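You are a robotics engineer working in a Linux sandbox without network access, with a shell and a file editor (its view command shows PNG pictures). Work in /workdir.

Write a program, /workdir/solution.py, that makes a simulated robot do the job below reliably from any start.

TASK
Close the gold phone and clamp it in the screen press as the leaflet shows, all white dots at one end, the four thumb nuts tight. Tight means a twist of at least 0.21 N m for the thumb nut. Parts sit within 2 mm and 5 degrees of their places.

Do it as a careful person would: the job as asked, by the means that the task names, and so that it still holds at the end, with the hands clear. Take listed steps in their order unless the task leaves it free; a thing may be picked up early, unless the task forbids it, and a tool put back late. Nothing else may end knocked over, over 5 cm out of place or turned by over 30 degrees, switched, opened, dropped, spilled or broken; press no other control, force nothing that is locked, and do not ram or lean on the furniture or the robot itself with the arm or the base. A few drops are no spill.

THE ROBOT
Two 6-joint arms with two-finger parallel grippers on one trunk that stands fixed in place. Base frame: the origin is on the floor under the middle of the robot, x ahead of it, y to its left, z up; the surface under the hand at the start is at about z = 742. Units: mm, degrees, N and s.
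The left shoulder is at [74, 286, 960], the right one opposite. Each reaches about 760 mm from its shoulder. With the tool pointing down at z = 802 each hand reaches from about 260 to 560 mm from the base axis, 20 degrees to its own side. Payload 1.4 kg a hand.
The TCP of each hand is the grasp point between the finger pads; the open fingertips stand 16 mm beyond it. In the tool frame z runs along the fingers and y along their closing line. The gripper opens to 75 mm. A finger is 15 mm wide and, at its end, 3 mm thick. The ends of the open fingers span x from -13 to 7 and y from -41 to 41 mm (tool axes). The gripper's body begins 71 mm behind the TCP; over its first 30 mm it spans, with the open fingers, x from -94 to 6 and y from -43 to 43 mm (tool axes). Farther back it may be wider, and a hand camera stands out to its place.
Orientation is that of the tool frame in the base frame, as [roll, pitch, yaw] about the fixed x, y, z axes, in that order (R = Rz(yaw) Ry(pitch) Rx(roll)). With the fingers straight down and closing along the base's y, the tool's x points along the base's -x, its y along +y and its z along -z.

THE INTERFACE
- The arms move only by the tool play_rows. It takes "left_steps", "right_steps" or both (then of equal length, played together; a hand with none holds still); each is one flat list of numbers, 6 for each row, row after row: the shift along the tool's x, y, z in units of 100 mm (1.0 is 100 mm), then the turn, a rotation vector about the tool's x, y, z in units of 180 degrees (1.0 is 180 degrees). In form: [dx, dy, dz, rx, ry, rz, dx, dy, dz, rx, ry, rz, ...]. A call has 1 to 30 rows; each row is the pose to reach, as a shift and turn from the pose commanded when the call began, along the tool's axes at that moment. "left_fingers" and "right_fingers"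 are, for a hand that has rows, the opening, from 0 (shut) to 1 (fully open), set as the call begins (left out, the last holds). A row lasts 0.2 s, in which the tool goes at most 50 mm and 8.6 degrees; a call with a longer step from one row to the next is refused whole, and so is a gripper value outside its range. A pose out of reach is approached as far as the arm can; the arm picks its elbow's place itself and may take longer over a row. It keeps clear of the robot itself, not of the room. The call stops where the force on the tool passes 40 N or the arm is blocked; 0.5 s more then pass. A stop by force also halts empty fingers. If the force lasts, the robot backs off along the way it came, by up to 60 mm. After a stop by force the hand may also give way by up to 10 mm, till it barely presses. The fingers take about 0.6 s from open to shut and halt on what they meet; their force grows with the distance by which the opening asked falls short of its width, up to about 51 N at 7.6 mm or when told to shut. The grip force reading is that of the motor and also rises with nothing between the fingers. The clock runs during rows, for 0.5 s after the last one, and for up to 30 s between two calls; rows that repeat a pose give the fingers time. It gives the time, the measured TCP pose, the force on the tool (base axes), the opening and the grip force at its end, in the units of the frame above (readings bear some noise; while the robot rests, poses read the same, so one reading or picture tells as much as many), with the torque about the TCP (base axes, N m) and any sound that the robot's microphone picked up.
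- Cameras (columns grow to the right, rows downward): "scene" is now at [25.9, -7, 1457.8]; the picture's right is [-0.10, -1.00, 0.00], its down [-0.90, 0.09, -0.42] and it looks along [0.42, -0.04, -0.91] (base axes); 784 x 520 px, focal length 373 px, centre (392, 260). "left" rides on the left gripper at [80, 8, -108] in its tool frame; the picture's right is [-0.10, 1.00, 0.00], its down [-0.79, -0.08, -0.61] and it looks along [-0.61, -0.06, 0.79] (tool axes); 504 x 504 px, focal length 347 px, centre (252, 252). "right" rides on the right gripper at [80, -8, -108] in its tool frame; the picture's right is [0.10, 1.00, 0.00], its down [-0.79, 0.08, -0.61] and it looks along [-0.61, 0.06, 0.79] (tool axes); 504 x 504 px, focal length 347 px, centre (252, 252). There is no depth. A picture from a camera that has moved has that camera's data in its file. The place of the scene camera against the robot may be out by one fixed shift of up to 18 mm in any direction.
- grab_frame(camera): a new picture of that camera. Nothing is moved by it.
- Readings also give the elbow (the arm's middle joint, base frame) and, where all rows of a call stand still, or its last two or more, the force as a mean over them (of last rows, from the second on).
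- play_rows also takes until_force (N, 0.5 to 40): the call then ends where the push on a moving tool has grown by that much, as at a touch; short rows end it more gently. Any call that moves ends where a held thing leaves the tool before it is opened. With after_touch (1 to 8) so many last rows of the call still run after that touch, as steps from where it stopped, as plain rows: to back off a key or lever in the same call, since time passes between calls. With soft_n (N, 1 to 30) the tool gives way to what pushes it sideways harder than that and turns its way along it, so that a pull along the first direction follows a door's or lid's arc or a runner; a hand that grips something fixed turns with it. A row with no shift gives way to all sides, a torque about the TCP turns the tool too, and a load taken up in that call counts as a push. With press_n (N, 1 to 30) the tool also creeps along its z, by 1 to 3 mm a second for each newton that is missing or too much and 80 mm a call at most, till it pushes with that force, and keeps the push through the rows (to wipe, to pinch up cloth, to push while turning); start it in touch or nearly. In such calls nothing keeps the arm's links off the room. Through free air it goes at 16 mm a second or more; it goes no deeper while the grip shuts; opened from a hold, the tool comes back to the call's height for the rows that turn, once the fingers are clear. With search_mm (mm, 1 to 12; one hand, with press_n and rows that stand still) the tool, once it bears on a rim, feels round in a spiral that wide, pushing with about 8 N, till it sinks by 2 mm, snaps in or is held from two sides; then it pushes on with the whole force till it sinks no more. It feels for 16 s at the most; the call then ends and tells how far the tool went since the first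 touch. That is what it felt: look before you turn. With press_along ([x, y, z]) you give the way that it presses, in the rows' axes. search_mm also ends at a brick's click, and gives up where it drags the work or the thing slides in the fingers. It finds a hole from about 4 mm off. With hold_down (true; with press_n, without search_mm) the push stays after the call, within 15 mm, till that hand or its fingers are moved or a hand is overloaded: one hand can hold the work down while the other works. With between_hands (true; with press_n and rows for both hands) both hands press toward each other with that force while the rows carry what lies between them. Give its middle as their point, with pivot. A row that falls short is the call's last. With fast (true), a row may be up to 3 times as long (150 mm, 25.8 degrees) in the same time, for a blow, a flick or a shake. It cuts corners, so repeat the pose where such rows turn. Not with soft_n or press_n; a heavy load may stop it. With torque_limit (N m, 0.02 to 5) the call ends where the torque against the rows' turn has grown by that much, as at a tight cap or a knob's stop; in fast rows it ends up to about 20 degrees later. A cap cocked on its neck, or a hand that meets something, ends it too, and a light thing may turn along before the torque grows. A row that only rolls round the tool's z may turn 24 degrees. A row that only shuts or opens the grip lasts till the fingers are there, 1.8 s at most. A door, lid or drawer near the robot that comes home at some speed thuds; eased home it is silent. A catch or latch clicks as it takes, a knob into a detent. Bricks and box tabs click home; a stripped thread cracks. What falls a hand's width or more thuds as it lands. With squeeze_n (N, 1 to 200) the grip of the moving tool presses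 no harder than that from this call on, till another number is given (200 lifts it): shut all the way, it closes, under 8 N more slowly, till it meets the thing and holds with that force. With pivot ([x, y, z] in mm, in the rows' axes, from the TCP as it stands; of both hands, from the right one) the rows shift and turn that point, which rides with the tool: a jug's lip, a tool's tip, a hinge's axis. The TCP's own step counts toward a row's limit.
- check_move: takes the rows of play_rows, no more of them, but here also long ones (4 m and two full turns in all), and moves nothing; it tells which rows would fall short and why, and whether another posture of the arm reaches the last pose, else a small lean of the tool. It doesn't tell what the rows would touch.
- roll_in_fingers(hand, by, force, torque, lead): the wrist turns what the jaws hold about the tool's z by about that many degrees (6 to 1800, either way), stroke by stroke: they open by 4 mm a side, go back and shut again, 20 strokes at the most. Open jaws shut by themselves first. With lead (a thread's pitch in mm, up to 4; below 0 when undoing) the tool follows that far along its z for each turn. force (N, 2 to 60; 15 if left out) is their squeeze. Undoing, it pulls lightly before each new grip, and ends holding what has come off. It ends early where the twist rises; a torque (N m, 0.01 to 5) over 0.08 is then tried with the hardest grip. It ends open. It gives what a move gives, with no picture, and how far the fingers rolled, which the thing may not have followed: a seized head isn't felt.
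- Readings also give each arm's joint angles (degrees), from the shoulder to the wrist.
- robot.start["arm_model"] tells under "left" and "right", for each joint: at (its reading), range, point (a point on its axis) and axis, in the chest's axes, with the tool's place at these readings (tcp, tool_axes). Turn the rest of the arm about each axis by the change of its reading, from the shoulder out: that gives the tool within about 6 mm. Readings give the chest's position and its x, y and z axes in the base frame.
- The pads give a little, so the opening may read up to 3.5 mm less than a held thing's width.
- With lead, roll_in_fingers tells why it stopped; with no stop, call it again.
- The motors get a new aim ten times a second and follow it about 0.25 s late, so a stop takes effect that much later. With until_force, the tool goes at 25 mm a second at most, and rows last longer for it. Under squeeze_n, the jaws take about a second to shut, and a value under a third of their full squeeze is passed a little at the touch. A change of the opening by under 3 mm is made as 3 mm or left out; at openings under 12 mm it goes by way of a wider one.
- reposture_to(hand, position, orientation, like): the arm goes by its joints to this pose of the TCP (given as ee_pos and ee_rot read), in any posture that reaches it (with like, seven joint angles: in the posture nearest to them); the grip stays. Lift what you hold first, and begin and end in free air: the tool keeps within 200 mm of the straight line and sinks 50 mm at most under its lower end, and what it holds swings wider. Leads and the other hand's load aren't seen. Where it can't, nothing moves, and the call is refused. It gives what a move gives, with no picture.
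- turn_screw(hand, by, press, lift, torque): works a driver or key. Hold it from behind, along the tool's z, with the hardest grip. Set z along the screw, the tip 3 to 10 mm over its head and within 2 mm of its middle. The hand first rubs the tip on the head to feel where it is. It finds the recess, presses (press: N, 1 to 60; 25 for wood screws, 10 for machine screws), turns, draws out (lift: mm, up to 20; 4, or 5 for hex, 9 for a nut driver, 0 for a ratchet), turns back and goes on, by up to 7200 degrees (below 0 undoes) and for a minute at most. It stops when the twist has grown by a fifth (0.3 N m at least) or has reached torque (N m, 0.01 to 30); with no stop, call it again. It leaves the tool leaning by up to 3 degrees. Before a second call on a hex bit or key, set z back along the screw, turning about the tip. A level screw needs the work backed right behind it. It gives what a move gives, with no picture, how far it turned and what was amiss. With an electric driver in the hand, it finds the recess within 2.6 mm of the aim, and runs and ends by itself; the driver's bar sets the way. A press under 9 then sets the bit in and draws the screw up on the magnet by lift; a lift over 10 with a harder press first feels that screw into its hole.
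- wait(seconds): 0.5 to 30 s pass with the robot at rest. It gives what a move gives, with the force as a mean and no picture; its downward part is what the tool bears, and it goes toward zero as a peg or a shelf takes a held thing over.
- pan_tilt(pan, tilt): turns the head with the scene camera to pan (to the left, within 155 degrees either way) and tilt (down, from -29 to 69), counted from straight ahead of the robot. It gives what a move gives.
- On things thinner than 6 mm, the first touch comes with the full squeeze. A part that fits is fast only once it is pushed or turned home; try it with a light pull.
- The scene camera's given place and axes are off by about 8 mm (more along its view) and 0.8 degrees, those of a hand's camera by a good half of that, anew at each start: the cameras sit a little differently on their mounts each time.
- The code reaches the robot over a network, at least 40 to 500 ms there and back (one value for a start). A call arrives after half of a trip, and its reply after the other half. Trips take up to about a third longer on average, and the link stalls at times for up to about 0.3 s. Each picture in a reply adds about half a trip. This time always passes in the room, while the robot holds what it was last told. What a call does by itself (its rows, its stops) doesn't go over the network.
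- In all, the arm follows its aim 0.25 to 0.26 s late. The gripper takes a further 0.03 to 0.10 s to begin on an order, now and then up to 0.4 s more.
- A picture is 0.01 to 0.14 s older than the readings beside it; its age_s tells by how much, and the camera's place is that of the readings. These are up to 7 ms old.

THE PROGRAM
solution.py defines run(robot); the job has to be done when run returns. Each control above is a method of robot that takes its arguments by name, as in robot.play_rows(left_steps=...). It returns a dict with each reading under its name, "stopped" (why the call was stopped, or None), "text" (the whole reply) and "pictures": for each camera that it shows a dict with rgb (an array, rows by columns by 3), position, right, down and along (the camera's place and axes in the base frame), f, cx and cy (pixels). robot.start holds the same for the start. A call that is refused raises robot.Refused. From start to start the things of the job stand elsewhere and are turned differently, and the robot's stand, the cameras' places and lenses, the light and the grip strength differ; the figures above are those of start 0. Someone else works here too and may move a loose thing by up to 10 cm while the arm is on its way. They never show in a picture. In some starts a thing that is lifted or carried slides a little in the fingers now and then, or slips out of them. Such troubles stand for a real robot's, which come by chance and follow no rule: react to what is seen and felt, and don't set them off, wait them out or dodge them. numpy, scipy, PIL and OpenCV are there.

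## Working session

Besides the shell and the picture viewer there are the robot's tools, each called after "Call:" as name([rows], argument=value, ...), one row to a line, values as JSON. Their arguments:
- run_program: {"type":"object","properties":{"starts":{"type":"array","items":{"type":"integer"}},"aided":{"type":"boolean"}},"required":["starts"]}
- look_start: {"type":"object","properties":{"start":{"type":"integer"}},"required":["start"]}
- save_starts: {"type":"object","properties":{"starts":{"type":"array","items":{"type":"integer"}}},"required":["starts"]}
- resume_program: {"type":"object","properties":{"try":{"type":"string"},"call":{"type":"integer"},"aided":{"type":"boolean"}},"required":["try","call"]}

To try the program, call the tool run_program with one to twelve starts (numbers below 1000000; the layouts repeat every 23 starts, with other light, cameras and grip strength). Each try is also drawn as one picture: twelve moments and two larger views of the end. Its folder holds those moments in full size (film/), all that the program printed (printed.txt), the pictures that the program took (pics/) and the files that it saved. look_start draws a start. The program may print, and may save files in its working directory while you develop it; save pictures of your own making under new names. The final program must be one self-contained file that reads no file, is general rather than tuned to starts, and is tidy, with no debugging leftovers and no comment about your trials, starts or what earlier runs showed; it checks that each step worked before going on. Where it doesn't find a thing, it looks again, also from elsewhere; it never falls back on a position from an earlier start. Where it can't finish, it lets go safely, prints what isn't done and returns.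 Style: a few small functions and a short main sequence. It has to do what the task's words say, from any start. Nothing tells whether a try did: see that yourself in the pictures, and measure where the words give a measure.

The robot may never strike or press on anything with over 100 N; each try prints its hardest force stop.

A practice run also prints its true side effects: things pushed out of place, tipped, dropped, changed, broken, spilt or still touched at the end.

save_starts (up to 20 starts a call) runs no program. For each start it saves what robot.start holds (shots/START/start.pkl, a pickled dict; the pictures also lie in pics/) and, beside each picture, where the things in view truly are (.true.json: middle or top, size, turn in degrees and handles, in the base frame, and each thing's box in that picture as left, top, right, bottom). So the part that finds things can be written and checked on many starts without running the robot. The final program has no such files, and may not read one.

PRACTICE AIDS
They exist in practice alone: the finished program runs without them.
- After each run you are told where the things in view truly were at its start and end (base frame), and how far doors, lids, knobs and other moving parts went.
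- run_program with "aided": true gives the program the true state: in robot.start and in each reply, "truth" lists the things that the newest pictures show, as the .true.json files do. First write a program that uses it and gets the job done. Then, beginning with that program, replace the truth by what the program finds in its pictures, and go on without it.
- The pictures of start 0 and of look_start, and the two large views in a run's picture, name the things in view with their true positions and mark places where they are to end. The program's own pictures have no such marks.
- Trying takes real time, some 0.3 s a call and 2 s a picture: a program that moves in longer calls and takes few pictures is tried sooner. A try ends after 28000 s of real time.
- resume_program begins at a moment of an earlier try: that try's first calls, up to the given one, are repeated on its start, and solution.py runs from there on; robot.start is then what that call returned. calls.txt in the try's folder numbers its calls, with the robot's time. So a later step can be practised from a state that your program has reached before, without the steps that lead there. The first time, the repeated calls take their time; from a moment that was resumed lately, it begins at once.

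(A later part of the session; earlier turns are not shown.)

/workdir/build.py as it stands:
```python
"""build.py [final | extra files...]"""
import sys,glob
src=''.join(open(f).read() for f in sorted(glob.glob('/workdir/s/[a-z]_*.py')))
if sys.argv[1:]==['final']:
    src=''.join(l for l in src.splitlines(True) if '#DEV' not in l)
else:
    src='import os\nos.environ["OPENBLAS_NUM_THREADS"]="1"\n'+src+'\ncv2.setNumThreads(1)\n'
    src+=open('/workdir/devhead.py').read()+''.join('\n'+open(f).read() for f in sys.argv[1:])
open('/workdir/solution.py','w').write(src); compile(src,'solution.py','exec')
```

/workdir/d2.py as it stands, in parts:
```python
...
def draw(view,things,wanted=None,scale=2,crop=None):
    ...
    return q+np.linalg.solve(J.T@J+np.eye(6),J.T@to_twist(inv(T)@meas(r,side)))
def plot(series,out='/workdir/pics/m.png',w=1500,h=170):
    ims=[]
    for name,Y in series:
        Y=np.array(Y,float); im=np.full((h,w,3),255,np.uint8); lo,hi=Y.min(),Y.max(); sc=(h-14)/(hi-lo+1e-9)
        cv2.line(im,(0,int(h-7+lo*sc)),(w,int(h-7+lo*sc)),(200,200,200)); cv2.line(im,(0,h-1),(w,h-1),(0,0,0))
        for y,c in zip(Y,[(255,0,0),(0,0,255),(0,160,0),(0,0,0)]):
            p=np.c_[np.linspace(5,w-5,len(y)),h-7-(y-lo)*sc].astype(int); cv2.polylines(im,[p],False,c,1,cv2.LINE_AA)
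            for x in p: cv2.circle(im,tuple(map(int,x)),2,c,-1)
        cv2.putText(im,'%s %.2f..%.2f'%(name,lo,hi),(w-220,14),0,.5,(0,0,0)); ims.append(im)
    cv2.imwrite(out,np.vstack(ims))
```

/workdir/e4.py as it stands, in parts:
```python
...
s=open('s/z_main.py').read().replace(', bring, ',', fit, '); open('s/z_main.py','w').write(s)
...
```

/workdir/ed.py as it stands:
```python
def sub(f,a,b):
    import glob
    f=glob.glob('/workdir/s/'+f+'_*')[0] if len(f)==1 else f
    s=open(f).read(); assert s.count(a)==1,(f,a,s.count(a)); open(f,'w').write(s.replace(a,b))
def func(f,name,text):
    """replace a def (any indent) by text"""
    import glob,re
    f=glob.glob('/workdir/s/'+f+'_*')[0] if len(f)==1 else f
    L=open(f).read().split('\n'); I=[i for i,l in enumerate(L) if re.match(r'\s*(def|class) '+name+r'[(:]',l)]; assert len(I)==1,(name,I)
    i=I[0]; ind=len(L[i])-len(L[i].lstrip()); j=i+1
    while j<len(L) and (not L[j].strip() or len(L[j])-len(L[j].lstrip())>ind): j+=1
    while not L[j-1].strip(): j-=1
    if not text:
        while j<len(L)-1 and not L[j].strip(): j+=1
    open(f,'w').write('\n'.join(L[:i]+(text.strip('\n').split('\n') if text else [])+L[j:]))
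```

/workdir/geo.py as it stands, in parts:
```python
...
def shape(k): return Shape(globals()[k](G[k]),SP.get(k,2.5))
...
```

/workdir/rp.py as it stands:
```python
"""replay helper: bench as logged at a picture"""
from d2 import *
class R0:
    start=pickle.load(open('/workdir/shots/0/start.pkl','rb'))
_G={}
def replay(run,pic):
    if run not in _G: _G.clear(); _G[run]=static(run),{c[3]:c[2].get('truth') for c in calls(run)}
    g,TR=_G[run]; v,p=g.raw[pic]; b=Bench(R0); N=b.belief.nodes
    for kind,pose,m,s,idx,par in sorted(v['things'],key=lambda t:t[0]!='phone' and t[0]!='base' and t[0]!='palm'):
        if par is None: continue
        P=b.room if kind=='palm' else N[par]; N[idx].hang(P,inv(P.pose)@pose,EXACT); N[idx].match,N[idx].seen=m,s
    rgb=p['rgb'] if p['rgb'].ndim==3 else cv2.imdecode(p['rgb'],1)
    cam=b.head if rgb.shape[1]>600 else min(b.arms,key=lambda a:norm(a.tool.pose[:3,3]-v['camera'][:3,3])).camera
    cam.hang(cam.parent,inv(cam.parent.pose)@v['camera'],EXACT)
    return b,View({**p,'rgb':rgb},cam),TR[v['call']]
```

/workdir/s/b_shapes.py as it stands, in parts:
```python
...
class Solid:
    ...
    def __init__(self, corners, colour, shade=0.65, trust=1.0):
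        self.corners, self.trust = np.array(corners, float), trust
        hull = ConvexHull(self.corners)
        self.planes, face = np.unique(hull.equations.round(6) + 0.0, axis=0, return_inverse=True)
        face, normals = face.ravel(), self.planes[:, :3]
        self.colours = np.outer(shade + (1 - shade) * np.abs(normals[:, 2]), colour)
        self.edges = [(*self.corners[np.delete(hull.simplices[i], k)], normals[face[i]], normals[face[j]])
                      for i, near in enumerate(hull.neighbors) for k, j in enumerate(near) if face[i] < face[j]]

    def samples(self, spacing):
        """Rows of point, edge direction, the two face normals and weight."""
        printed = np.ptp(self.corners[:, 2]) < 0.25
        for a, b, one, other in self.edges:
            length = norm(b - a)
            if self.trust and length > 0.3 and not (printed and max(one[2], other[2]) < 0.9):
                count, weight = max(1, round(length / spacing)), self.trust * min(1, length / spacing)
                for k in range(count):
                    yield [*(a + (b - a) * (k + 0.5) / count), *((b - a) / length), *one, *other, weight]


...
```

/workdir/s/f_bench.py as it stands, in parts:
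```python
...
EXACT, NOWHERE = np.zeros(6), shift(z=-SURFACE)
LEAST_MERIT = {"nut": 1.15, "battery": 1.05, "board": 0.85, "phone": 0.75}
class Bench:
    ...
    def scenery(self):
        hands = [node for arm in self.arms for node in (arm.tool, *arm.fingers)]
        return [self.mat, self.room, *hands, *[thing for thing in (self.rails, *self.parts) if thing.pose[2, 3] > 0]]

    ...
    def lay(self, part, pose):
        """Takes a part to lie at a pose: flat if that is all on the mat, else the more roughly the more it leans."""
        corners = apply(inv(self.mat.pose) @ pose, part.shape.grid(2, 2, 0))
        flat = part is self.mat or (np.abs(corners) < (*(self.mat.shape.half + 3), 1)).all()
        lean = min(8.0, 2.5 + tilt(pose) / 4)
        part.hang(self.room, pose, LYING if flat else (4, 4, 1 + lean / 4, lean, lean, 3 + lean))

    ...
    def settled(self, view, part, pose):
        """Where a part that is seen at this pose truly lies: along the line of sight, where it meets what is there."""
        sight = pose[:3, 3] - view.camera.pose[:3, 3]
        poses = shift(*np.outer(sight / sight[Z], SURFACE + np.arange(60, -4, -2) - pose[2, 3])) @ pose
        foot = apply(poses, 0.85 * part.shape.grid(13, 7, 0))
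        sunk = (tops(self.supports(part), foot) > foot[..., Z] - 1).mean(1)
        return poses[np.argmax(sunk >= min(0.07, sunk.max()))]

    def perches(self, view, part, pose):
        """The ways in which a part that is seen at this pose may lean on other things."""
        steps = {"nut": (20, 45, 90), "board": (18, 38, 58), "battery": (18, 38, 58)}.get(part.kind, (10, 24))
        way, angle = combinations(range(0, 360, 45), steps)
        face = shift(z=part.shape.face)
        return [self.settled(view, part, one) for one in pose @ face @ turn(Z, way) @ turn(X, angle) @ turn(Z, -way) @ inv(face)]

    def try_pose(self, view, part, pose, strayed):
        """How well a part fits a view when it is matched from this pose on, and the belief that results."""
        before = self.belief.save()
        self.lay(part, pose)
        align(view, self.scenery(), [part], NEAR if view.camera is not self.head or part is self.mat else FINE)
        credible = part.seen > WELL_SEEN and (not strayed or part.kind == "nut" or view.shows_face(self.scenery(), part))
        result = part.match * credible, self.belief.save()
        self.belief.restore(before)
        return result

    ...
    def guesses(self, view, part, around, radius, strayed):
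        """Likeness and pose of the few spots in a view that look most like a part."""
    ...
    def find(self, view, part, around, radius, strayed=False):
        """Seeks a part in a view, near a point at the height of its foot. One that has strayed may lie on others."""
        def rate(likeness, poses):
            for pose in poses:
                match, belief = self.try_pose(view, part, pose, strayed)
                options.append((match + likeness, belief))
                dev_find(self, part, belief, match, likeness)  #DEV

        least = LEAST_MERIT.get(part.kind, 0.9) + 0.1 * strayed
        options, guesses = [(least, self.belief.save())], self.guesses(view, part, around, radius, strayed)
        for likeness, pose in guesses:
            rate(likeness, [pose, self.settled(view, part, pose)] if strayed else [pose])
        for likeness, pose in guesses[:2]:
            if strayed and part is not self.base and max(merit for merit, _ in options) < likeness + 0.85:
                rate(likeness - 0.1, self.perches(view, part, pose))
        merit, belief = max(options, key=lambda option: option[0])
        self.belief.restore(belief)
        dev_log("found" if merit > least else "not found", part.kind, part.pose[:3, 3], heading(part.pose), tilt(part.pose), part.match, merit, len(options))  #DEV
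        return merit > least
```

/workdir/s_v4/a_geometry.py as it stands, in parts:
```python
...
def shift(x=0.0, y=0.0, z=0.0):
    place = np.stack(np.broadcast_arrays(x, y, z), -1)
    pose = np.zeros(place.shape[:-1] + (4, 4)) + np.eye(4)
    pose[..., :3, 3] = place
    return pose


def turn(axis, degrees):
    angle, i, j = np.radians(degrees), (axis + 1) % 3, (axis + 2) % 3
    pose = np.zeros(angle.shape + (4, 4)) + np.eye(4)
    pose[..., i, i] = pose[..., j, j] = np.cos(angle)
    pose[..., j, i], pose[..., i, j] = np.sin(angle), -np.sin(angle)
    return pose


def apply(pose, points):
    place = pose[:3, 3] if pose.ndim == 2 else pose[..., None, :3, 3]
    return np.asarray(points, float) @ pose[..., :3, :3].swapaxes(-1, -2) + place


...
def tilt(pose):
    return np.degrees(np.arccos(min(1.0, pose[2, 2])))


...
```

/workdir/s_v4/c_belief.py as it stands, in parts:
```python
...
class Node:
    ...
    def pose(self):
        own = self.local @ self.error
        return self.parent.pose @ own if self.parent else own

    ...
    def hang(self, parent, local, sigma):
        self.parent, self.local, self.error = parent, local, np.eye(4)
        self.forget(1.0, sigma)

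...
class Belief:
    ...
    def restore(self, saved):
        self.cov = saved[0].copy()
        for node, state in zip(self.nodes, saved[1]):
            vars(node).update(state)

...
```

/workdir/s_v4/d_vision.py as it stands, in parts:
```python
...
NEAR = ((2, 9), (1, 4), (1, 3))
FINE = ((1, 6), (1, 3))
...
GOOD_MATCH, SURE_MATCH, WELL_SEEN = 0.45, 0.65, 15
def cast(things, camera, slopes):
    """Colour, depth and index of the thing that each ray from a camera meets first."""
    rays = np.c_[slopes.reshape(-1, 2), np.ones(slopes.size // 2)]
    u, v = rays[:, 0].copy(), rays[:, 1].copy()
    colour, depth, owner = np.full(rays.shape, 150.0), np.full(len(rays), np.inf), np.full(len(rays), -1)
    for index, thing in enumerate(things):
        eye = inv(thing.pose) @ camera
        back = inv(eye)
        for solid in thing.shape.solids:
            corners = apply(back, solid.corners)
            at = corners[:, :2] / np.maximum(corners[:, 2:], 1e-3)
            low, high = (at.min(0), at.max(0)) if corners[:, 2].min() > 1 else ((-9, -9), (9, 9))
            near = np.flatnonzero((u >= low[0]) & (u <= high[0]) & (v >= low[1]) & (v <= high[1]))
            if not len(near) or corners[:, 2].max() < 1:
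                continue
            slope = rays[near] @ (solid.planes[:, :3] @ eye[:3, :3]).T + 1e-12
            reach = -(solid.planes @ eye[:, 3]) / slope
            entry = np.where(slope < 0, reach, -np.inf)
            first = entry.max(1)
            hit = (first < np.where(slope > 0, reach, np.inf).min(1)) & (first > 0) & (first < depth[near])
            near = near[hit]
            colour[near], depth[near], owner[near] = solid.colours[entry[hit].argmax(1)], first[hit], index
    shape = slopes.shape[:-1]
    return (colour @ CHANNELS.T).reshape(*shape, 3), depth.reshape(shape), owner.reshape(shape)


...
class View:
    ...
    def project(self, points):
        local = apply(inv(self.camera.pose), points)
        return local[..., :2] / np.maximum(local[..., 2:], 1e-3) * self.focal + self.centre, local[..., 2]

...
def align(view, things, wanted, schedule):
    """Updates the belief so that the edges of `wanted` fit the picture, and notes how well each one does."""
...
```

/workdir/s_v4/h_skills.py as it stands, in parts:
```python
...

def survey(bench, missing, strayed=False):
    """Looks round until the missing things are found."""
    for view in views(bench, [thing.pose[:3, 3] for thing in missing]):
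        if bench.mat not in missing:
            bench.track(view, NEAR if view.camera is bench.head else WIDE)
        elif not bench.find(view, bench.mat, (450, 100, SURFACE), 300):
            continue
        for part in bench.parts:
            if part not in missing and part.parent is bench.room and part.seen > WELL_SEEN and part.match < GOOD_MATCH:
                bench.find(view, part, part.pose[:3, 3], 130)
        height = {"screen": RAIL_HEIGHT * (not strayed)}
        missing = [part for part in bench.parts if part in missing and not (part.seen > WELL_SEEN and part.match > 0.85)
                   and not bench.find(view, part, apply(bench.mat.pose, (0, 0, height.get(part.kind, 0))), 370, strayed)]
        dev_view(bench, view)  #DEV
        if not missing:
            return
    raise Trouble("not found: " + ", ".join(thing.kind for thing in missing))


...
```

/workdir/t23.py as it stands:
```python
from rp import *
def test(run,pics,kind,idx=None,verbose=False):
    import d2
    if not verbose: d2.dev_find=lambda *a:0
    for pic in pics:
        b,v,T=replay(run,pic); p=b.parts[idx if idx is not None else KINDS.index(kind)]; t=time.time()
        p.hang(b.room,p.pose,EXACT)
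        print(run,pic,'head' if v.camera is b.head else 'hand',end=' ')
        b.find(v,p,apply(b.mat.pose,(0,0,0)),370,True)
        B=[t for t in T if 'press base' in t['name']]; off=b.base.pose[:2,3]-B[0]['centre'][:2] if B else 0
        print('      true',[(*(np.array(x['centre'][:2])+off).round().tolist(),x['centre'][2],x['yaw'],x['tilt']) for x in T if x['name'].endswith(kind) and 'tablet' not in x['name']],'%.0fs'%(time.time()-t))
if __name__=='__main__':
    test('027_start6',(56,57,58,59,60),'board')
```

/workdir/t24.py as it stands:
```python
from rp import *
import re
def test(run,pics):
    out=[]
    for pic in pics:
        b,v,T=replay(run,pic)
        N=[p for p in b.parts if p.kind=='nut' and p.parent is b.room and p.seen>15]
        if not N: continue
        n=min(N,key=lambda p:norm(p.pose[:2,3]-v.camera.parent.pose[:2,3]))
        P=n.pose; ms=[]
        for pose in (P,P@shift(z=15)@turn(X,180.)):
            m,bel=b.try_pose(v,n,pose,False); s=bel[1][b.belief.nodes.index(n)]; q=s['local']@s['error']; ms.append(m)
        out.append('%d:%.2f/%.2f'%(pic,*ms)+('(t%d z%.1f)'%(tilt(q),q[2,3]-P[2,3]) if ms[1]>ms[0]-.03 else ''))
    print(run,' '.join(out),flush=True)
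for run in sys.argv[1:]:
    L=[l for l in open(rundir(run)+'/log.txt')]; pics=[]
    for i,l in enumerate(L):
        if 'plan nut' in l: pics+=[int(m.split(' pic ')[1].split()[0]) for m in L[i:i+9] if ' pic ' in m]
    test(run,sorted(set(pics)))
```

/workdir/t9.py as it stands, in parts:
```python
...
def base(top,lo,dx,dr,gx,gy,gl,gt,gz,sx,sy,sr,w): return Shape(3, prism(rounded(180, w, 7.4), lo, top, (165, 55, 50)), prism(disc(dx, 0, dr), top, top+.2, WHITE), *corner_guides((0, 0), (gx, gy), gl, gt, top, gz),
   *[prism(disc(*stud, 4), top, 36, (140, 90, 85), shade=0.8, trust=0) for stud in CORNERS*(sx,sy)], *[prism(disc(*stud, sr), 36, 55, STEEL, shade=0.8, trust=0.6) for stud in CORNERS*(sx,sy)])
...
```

```bash
cd /workdir && python3 - <<'E' 2>&1 | tail
from rp import *
ims=[]
for run,pic,r in (('031_start25',104,55),('031_start29',142,55),('031_start29',145,250)):
    b,v,T=replay(run,pic)
    for p in b.parts:
        if p.kind=='nut': print(run,pic,apply(inv(b.base.pose),p.pose[:3,3]),round(tilt(p.pose)),round(p.match,2),end=';')
    print()
    c=v.project(apply(b.base.pose,(-60,0,40)))[0] if r<100 else np.array([252,252])
    im=v.rgb[int(c[1]-r):int(c[1]+r),int(c[0]-r):int(c[0]+r),::-1].astype(np.uint8); ims.append(cv2.resize(im,(440,440),interpolation=cv2.INTER_CUBIC))
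cv2.imwrite('pics/m.png',np.hstack(ims))
E
```

```text
031_start25 104 [72.01 45.   41.07] 0 0.92;031_start25 104 [-90.38 -38.11  27.48] 67 0.86;031_start25 104 [-13.13 184.54   0.21] 0 0.95;031_start25 104 [ 44.85 318.27  -1.9 ] 0 0.95;
031_start29 142 [72.3  45.18 41.13] 0 0.98;031_start29 142 [-72.   -45.01  41.06] 0 0.97;031_start29 142 [-48.63  24.56  40.89] 0 0.18;031_start29 142 [-56.09 192.77   0.55] 0 1.0;
031_start29 145 [72.3  45.03 41.15] 0 1.0;031_start29 145 [-72.   -45.02  41.09] 0 0.97;031_start29 145 [-48.43  24.55  41.1 ] 0 0.0;031_start29 145 [-55.87 192.68   0.58] 0 0.0;
```

View /workdir/pics/m.png

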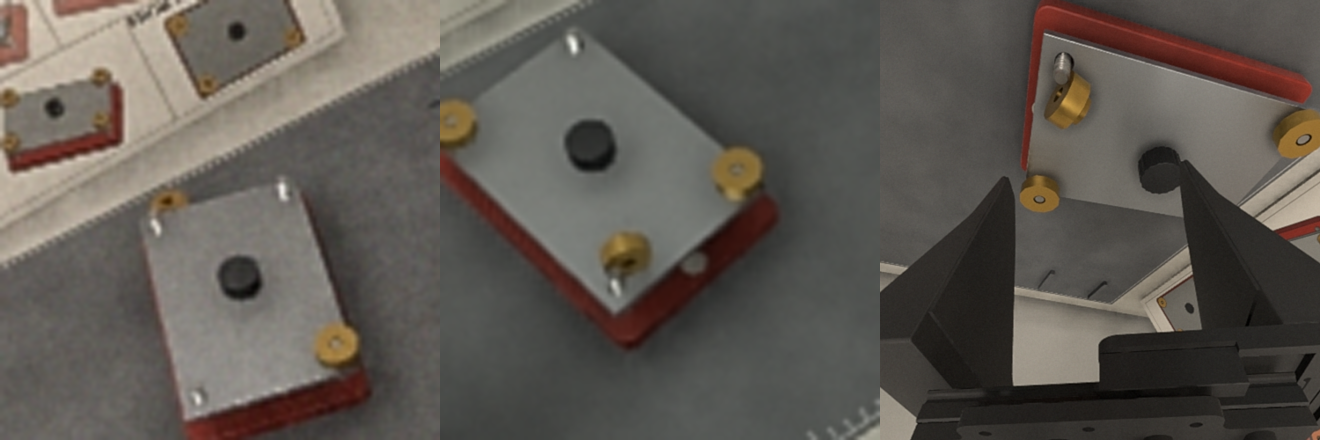

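```bash
cd /workdir && python3 - <<'E' 2>&1 | tail -30
from rp import *
for run,pic,k in (('031_start29',142,9),('031_start29',145,9),('031_start29',147,9),('031_start29',148,9),('031_start25',104,8)):
    b,v,T=replay(run,pic); p=b.parts[k]; p.hang(b.room,p.pose,EXACT)
    G=b.guesses(v,p,apply(b.mat.pose,(0,0,0)),370,True)
    print(run,pic,[(round(float(l),2),apply(inv(b.base.pose),b.settled(v,p,g)[:3,3]).round()) for l,g in G])
    for l,g in G[:1]:
        R=[]
        for q in [b.settled(v,p,g)]+b.perches(v,p,g):
            m,bel=b.try_pose(v,p,q,True); s=bel[1][b.belief.nodes.index(p)]; e=s['local']@s['error']
            R.append((round(float(m),2),int(s['seen']),int(tilt(q)),int(tilt(e)),apply(inv(b.base.pose)@e,(0,0,7.5)).round().tolist()))
        print('   ',R[0],sorted(R,reverse=True)[:4])
E
```

```text
031_start29 142 [(0.36, array([-65.,  30.,  40.]))]
    (0.66, 34, 0, 0, [-63.0, 31.0, 48.0]) [(0.9, 32, 45, 42, [-69.0, 33.0, 56.0]), (0.84, 35, 19, 28, [-69.0, 34.0, 57.0]), (0.84, 33, 45, 44, [-71.0, 35.0, 60.0]), (0.83, 34, 45, 48, [-66.0, 32.0, 50.0])]
031_start29 145 [(0.46, array([-65.,  25.,  40.]))]
    (0.36, 76, 0, 0, [-69.0, 32.0, 48.0]) [(0.48, 56, 90, 99, [-63.0, 30.0, 51.0]), (0.47, 73, 45, 45, [-69.0, 30.0, 49.0]), (0.47, 64, 19, 22, [-69.0, 31.0, 48.0]), (0.45, 72, 19, 23, [-68.0, 31.0, 49.0])]
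031_start29 147 [(0.33, array([-63.,  25.,  40.]))]
    (0.38, 53, 0, 0, [-63.0, 29.0, 47.0]) [(0.51, 57, 19, 21, [-66.0, 31.0, 50.0]), (0.48, 50, 45, 46, [-64.0, 30.0, 51.0]), (0.47, 51, 19, 24, [-65.0, 31.0, 49.0]), (0.46, 51, 19, 22, [-64.0, 31.0, 49.0])]
031_start29 148 [(0.44, array([-65.,  22.,  40.]))]
    (0.34, 71, 0, 1, [-64.0, 26.0, 47.0]) [(0.61, 50, 90, 92, [-62.0, 20.0, 45.0]), (0.6, 64, 45, 51, [-67.0, 27.0, 48.0]), (0.59, 67, 45, 47, [-66.0, 28.0, 49.0]), (0.53, 65, 19, 22, [-67.0, 28.0, 47.0])]
031_start25 104 [(0.34, array([-79., -33.,  40.]))]
    (0.42, 26, 0, 0, [-84.0, -33.0, 48.0]) [(0.97, 19, 90, 94, [-121.0, -36.0, 10.0]), (0.94, 16, 90, 92, [-119.0, -32.0, 10.0]), (0.78, 16, 90, 93, [-118.0, -41.0, 10.0]), (0.77, 24, 45, 45, [-75.0, -34.0, 57.0])]
```

```bash
cd /workdir && python3 - <<'E' 2>&1 | tail
from ed import *
sub('f','''        face = shift(z=part.shape.face)
        return [self.settled(view, part, one) for one in pose @ face @ turn(Z, way) @ turn(X, angle) @ turn(Z, -way) @ inv(face)]''','''        leaning = shift(z=0.6 * part.shape.face) @ turn(Z, way) @ turn(X, angle) @ turn(Z, -way) @ shift(z=-0.6 * part.shape.face)
        return [self.settled(view, part, one) for one in pose @ leaning]''')
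E
cat > t25.py <<'E'
from rp import *
for run,pic,k in (('031_start29',142,9),('031_start29',145,9),('031_start29',147,9),('031_start29',148,9),('031_start25',104,8)):
    b,v,T=replay(run,pic); p=b.parts[k]; p.hang(b.room,p.pose,EXACT)
    G=b.guesses(v,p,apply(b.mat.pose,(0,0,0)),370,True)
    print(run,pic,[(round(float(l),2),apply(inv(b.base.pose),b.settled(v,p,g)[:3,3]).round()) for l,g in G])
    for l,g in G[:1]:
        R=[]
        for q in [b.settled(v,p,g)]+b.perches(v,p,g):
            m,bel=b.try_pose(v,p,q,True); s=bel[1][b.belief.nodes.index(p)]; e=s['local']@s['error']
            R.append((round(float(m),2),int(s['seen']),int(tilt(q)),int(tilt(e)),apply(inv(b.base.pose)@q,(0,0,7.5)).round().astype(int).tolist(),apply(inv(b.base.pose)@e,(0,0,7.5)).round().astype(int).tolist()))
        print('   ',sorted(R,reverse=True)[:3])
        if pic==145: print('   ',[r for r in R if r[2]>80])
E
python3 t25.py 2>&1 | tail -20
```

```text
031_start29 142 [(0.36, array([-65.,  30.,  40.]))]
    [(0.91, 32, 45, 41, [-71, 33, 58], [-70, 34, 58]), (0.86, 32, 45, 43, [-68, 32, 54], [-67, 33, 54]), (0.8, 35, 45, 46, [-67, 31, 54], [-67, 33, 53])]
031_start29 145 [(0.46, array([-65.,  25.,  40.]))]
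    [(0.5, 68, 19, 25, [-66, 27, 51], [-68, 31, 49]), (0.48, 57, 90, 97, [-66, 28, 52], [-64, 31, 52]), (0.46, 63, 19, 23, [-66, 28, 51], [-68, 31, 48])]
    [(0.02, 69, 90, 89, [-66, 28, 52], [-66, 28, 52]), (0.01, 74, 90, 89, [-66, 28, 52], [-66, 27, 52]), (0.02, 71, 90, 90, [-65, 28, 52], [-65, 28, 52]), (0.06, 72, 90, 90, [-65, 29, 54], [-66, 29, 54]), (0.01, 57, 90, 90, [-65, 29, 52], [-65, 29, 52]), (0.36, 63, 90, 92, [-66, 29, 52], [-69, 28, 52]), (0.33, 61, 90, 87, [-66, 29, 52], [-65, 30, 51]), (0.48, 57, 90, 97, [-66, 28, 52], [-64, 31, 52])]
031_start29 147 [(0.33, array([-63.,  25.,  40.]))]
    [(0.49, 54, 19, 21, [-65, 28, 51], [-66, 32, 51]), (0.44, 51, 19, 21, [-65, 28, 51], [-64, 31, 49]), (0.43, 42, 45, 46, [-67, 29, 54], [-66, 32, 53])]
031_start29 148 [(0.44, array([-65.,  22.,  40.]))]
    [(0.68, 63, 90, 88, [-66, 27, 52], [-65, 31, 53]), (0.6, 64, 90, 91, [-66, 27, 52], [-63, 27, 50]), (0.58, 69, 45, 47, [-66, 28, 54], [-67, 30, 50])]
031_start25 104 [(0.34, array([-79., -33.,  40.]))]
    [(0.76, 25, 45, 45, [-70, -33, 58], [-73, -35, 59]), (0.75, 22, 45, 44, [-74, -33, 54], [-76, -34, 56]), (0.74, 29, 90, 88, [-75, -33, 52], [-76, -34, 54])]
```

```bash
cd /workdir && cat > t26.py <<'E'
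from rp import *
ims=[]
for run,pic,k in (('031_start29',145,9),('031_start29',147,9),('031_start29',148,9)):
    b,v,T=replay(run,pic); p=b.parts[k]; p.hang(b.room,p.pose,EXACT)
    l,g=b.guesses(v,p,apply(b.mat.pose,(0,0,0)),370,True)[0]
    m,bel=max((b.try_pose(v,p,q,True) for q in b.perches(v,p,g) if tilt(q)>80),key=lambda o:o[0]); b.belief.restore(bel)
    ms=[m]
    for _ in range(3):
        m,bel=b.try_pose(v,p,p.pose,True); b.belief.restore(bel); ms.append(m)
    print(np.array(ms),tilt(p.pose),apply(inv(b.base.pose)@p.pose,(0,0,7.5)),(inv(b.base.pose)@p.pose)[:3,2])
    c=v.project(apply(p.pose,(0,0,7)))[0]
    ims.append(cv2.resize(draw(v,b.scenery(),[p],5,(max(0,c[0]-40),c[0]+40,max(0,c[1]-40),c[1]+40)),(400,400)))
cv2.imwrite('pics/m.png',np.hstack(ims))
E
python3 t26.py 2>&1 | tail
```

```text
[0.48 0.62 0.66 0.66] 89.38646751333961 [-64.87  31.09  52.48] [-0.9   0.43  0.01]
[0.41 0.64 0.64 0.62] 88.37653554654315 [-63.86  31.11  52.16] [-0.91  0.42  0.03]
[0.68 0.69 0.68 0.68] 89.28738196846695 [-64.19  29.02  51.38] [-0.9   0.44  0.01]
```

View /workdir/pics/m.png

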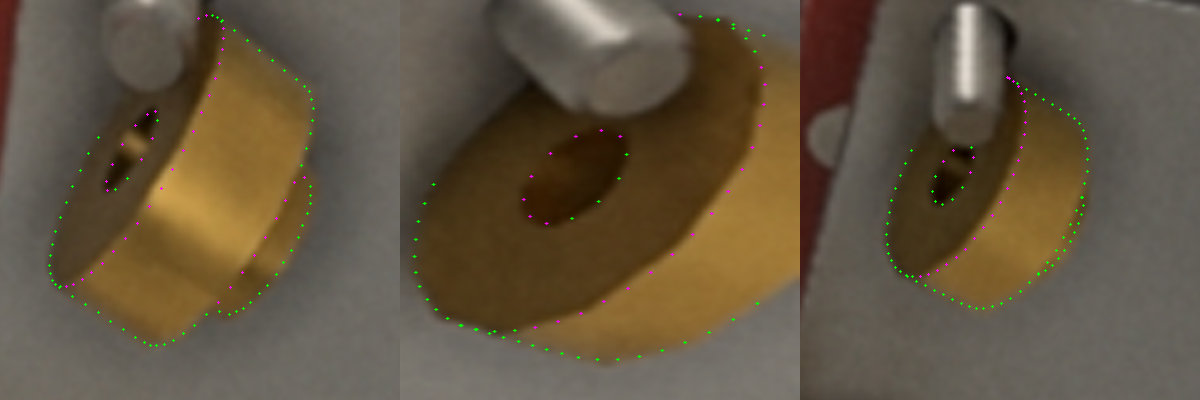

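```bash
cd /workdir && grep -n "colours" s/*.py *.py | grep -v "^solution" | cut -c1-120; python3 - <<'E' 2>&1 | tail
from ed import *
sub('b','''        self.corners, self.trust = np.array(corners, float), trust
''','''        self.corners, self.colour, self.shade, self.trust = np.array(corners, float), colour, shade, trust
''')
sub('b','''        self.colours = np.outer(shade + (1 - shade) * np.abs(normals[:, 2]), colour)
''','')
sub('b','''    def samples(self, spacing):''','''    def colours(self, up):
        return np.outer(self.shade + (1 - self.shade) * np.abs(self.planes[:, :3] @ up), self.colour)

    def samples(self, spacing):''')
sub('d','''        eye = inv(thing.pose) @ camera
        back = inv(eye)
''','''        pose = thing.pose
        eye, back, up = inv(pose) @ camera, inv(camera) @ pose, (0, 0, 1) if thing.kind == "robot" else pose[Z, :3]
''')
sub('d','solid.colours[entry[hit].argmax(1)]','solid.colours(up)[entry[hit].argmax(1)]')
sub('f','''        self.lay(part, pose)
        align(view, self.scenery(), [part], NEAR if view.camera is not self.head or part is self.mat else FINE)
''','''        for _ in range(1 + (tilt(pose) > 30)):
            self.lay(part, pose)
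            align(view, self.scenery(), [part], NEAR if view.camera is not self.head or part is self.mat else FINE)
            pose = part.pose
''')
E
python3 t25.py 2>&1 | grep -v "(0.0" | tail -20; python3 t24.py 029_start6 029_start0 2>&1 | tail -3
```

```text
s/b_shapes.py:13:        self.colours = np.outer(shade + (1 - shade) * np.abs(normals[:, 2]), colour)
s/d_vision.py:34:            colour[near], depth[near], owner[near] = solid.colours[entry[hit].argmax(1)], first[hit], i
031_start29 142 [(0.36, array([-65.,  30.,  40.]))]
    [(0.99, 26, 90, 93, [-66, 30, 52], [-65, 30, 52]), (0.98, 25, 90, 88, [-66, 31, 52], [-64, 33, 53]), (0.89, 27, 45, 40, [-71, 33, 58], [-70, 34, 58])]
031_start29 145 [(0.46, array([-65.,  25.,  40.]))]
    [(0.9, 54, 90, 90, [-66, 29, 52], [-65, 31, 53]), (0.6, 48, 90, 99, [-66, 28, 52], [-63, 30, 52]), (0.59, 64, 90, 88, [-65, 29, 54], [-69, 33, 52])]
031_start29 147 [(0.33, array([-63.,  25.,  40.]))]
    [(0.91, 47, 90, 90, [-67, 29, 52], [-64, 31, 52]), (0.9, 46, 90, 90, [-67, 28, 52], [-64, 31, 53]), (0.69, 63, 90, 90, [-66, 28, 52], [-68, 33, 52])]
031_start29 148 [(0.44, array([-65.,  22.,  40.]))]
    [(0.93, 53, 90, 91, [-66, 27, 52], [-64, 28, 51]), (0.92, 54, 90, 90, [-66, 27, 52], [-65, 30, 53]), (0.59, 64, 90, 88, [-66, 26, 52], [-68, 29, 49])]
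031_start25 104 [(0.34, array([-79., -33.,  40.]))]
    [(0.87, 19, 45, 41, [-74, -33, 54], [-77, -34, 56]), (0.79, 20, 45, 44, [-70, -33, 58], [-74, -34, 60]), (0.65, 24, 90, 92, [-75, -32, 52], [-75, -33, 52])]
029_start6 88:1.00/0.79 89:0.00/0.00(t179 z15.0) 91:0.96/0.79 92:0.96/0.77 95:0.92/0.91(t179 z14.6) 96:0.74/0.86(t179 z15.3) 102:0.99/0.80 103:1.00/0.76 105:0.60/0.91(t179 z8.3) 107:0.89/0.95(t177 z11.8) 108:0.82/0.72 124:1.00/0.81 125:0.95/0.75 138:0.98/0.78 139:0.97/0.76 149:0.99/0.79 150:0.98/0.78
029_start0 87:0.95/0.78 88:0.97/0.77 96:0.98/0.77 97:0.96/0.74 105:1.00/0.82 106:0.99/0.78 116:1.00/0.79 117:0.84/0.54 120:0.96/0.67 121:0.99/0.93
```

```bash
cd /workdir && python3 - <<'E' 2>&1 | tail
from ed import *
sub('f','least = LEAST_MERIT.get(part.kind, 0.9) + 0.1 * strayed','least = LEAST_MERIT.get(part.kind, 0.9) + 0.1 * (strayed and part.kind != "nut")')
sub('h','''        missing = [part for part in bench.parts if part in missing and not (part.seen > WELL_SEEN and part.match > 0.85)
''','''        missing = [part for part in bench.parts if part in missing and not is_plain(part)
''')
sub('h','''def survey(bench''','''def is_plain(part):
    """Whether the last view left no doubt about a part."""
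    return part.seen > WELL_SEEN and part.match > 0.85 and tilt(part.pose) < 15


def survey(bench''')
E
python3 t23.py 2>&1 | cut -c1-150 | tail; echo "{48:'nut', 52:'nut', 53:'pad'}" > faults.txt; python3 build.py && python3 -c "import solution"
```

```text
027_start6 56 head found board [370.99 189.82 770.01] 97.03 1.22 0.91 1.17 5
      true [(371.0, 189.0, 772.0, 92.0, 43)] 1s
027_start6 57 head found board [371.05 189.79 770.12] 95.41 1.15 0.92 1.15 5
      true [(371.0, 189.0, 772.0, 92.0, 43)] 1s
027_start6 58 head found board [373.02 190.77 765.84] 99.94 1.06 0.90 1.17 5
      true [(371.0, 189.0, 772.0, 92.0, 43)] 1s
027_start6 59 hand found board [372.67 190.07 770.3 ] 91.15 44.49 0.96 1.21 31
      true [(371.0, 189.0, 772.0, 92.0, 43)] 3s
027_start6 60 hand not found board [511.29 329.16 738.7 ] -134.68 3.65 0.89 0.95 53
      true [(371.0, 190.0, 772.0, 92.0, 43)] 4s
```

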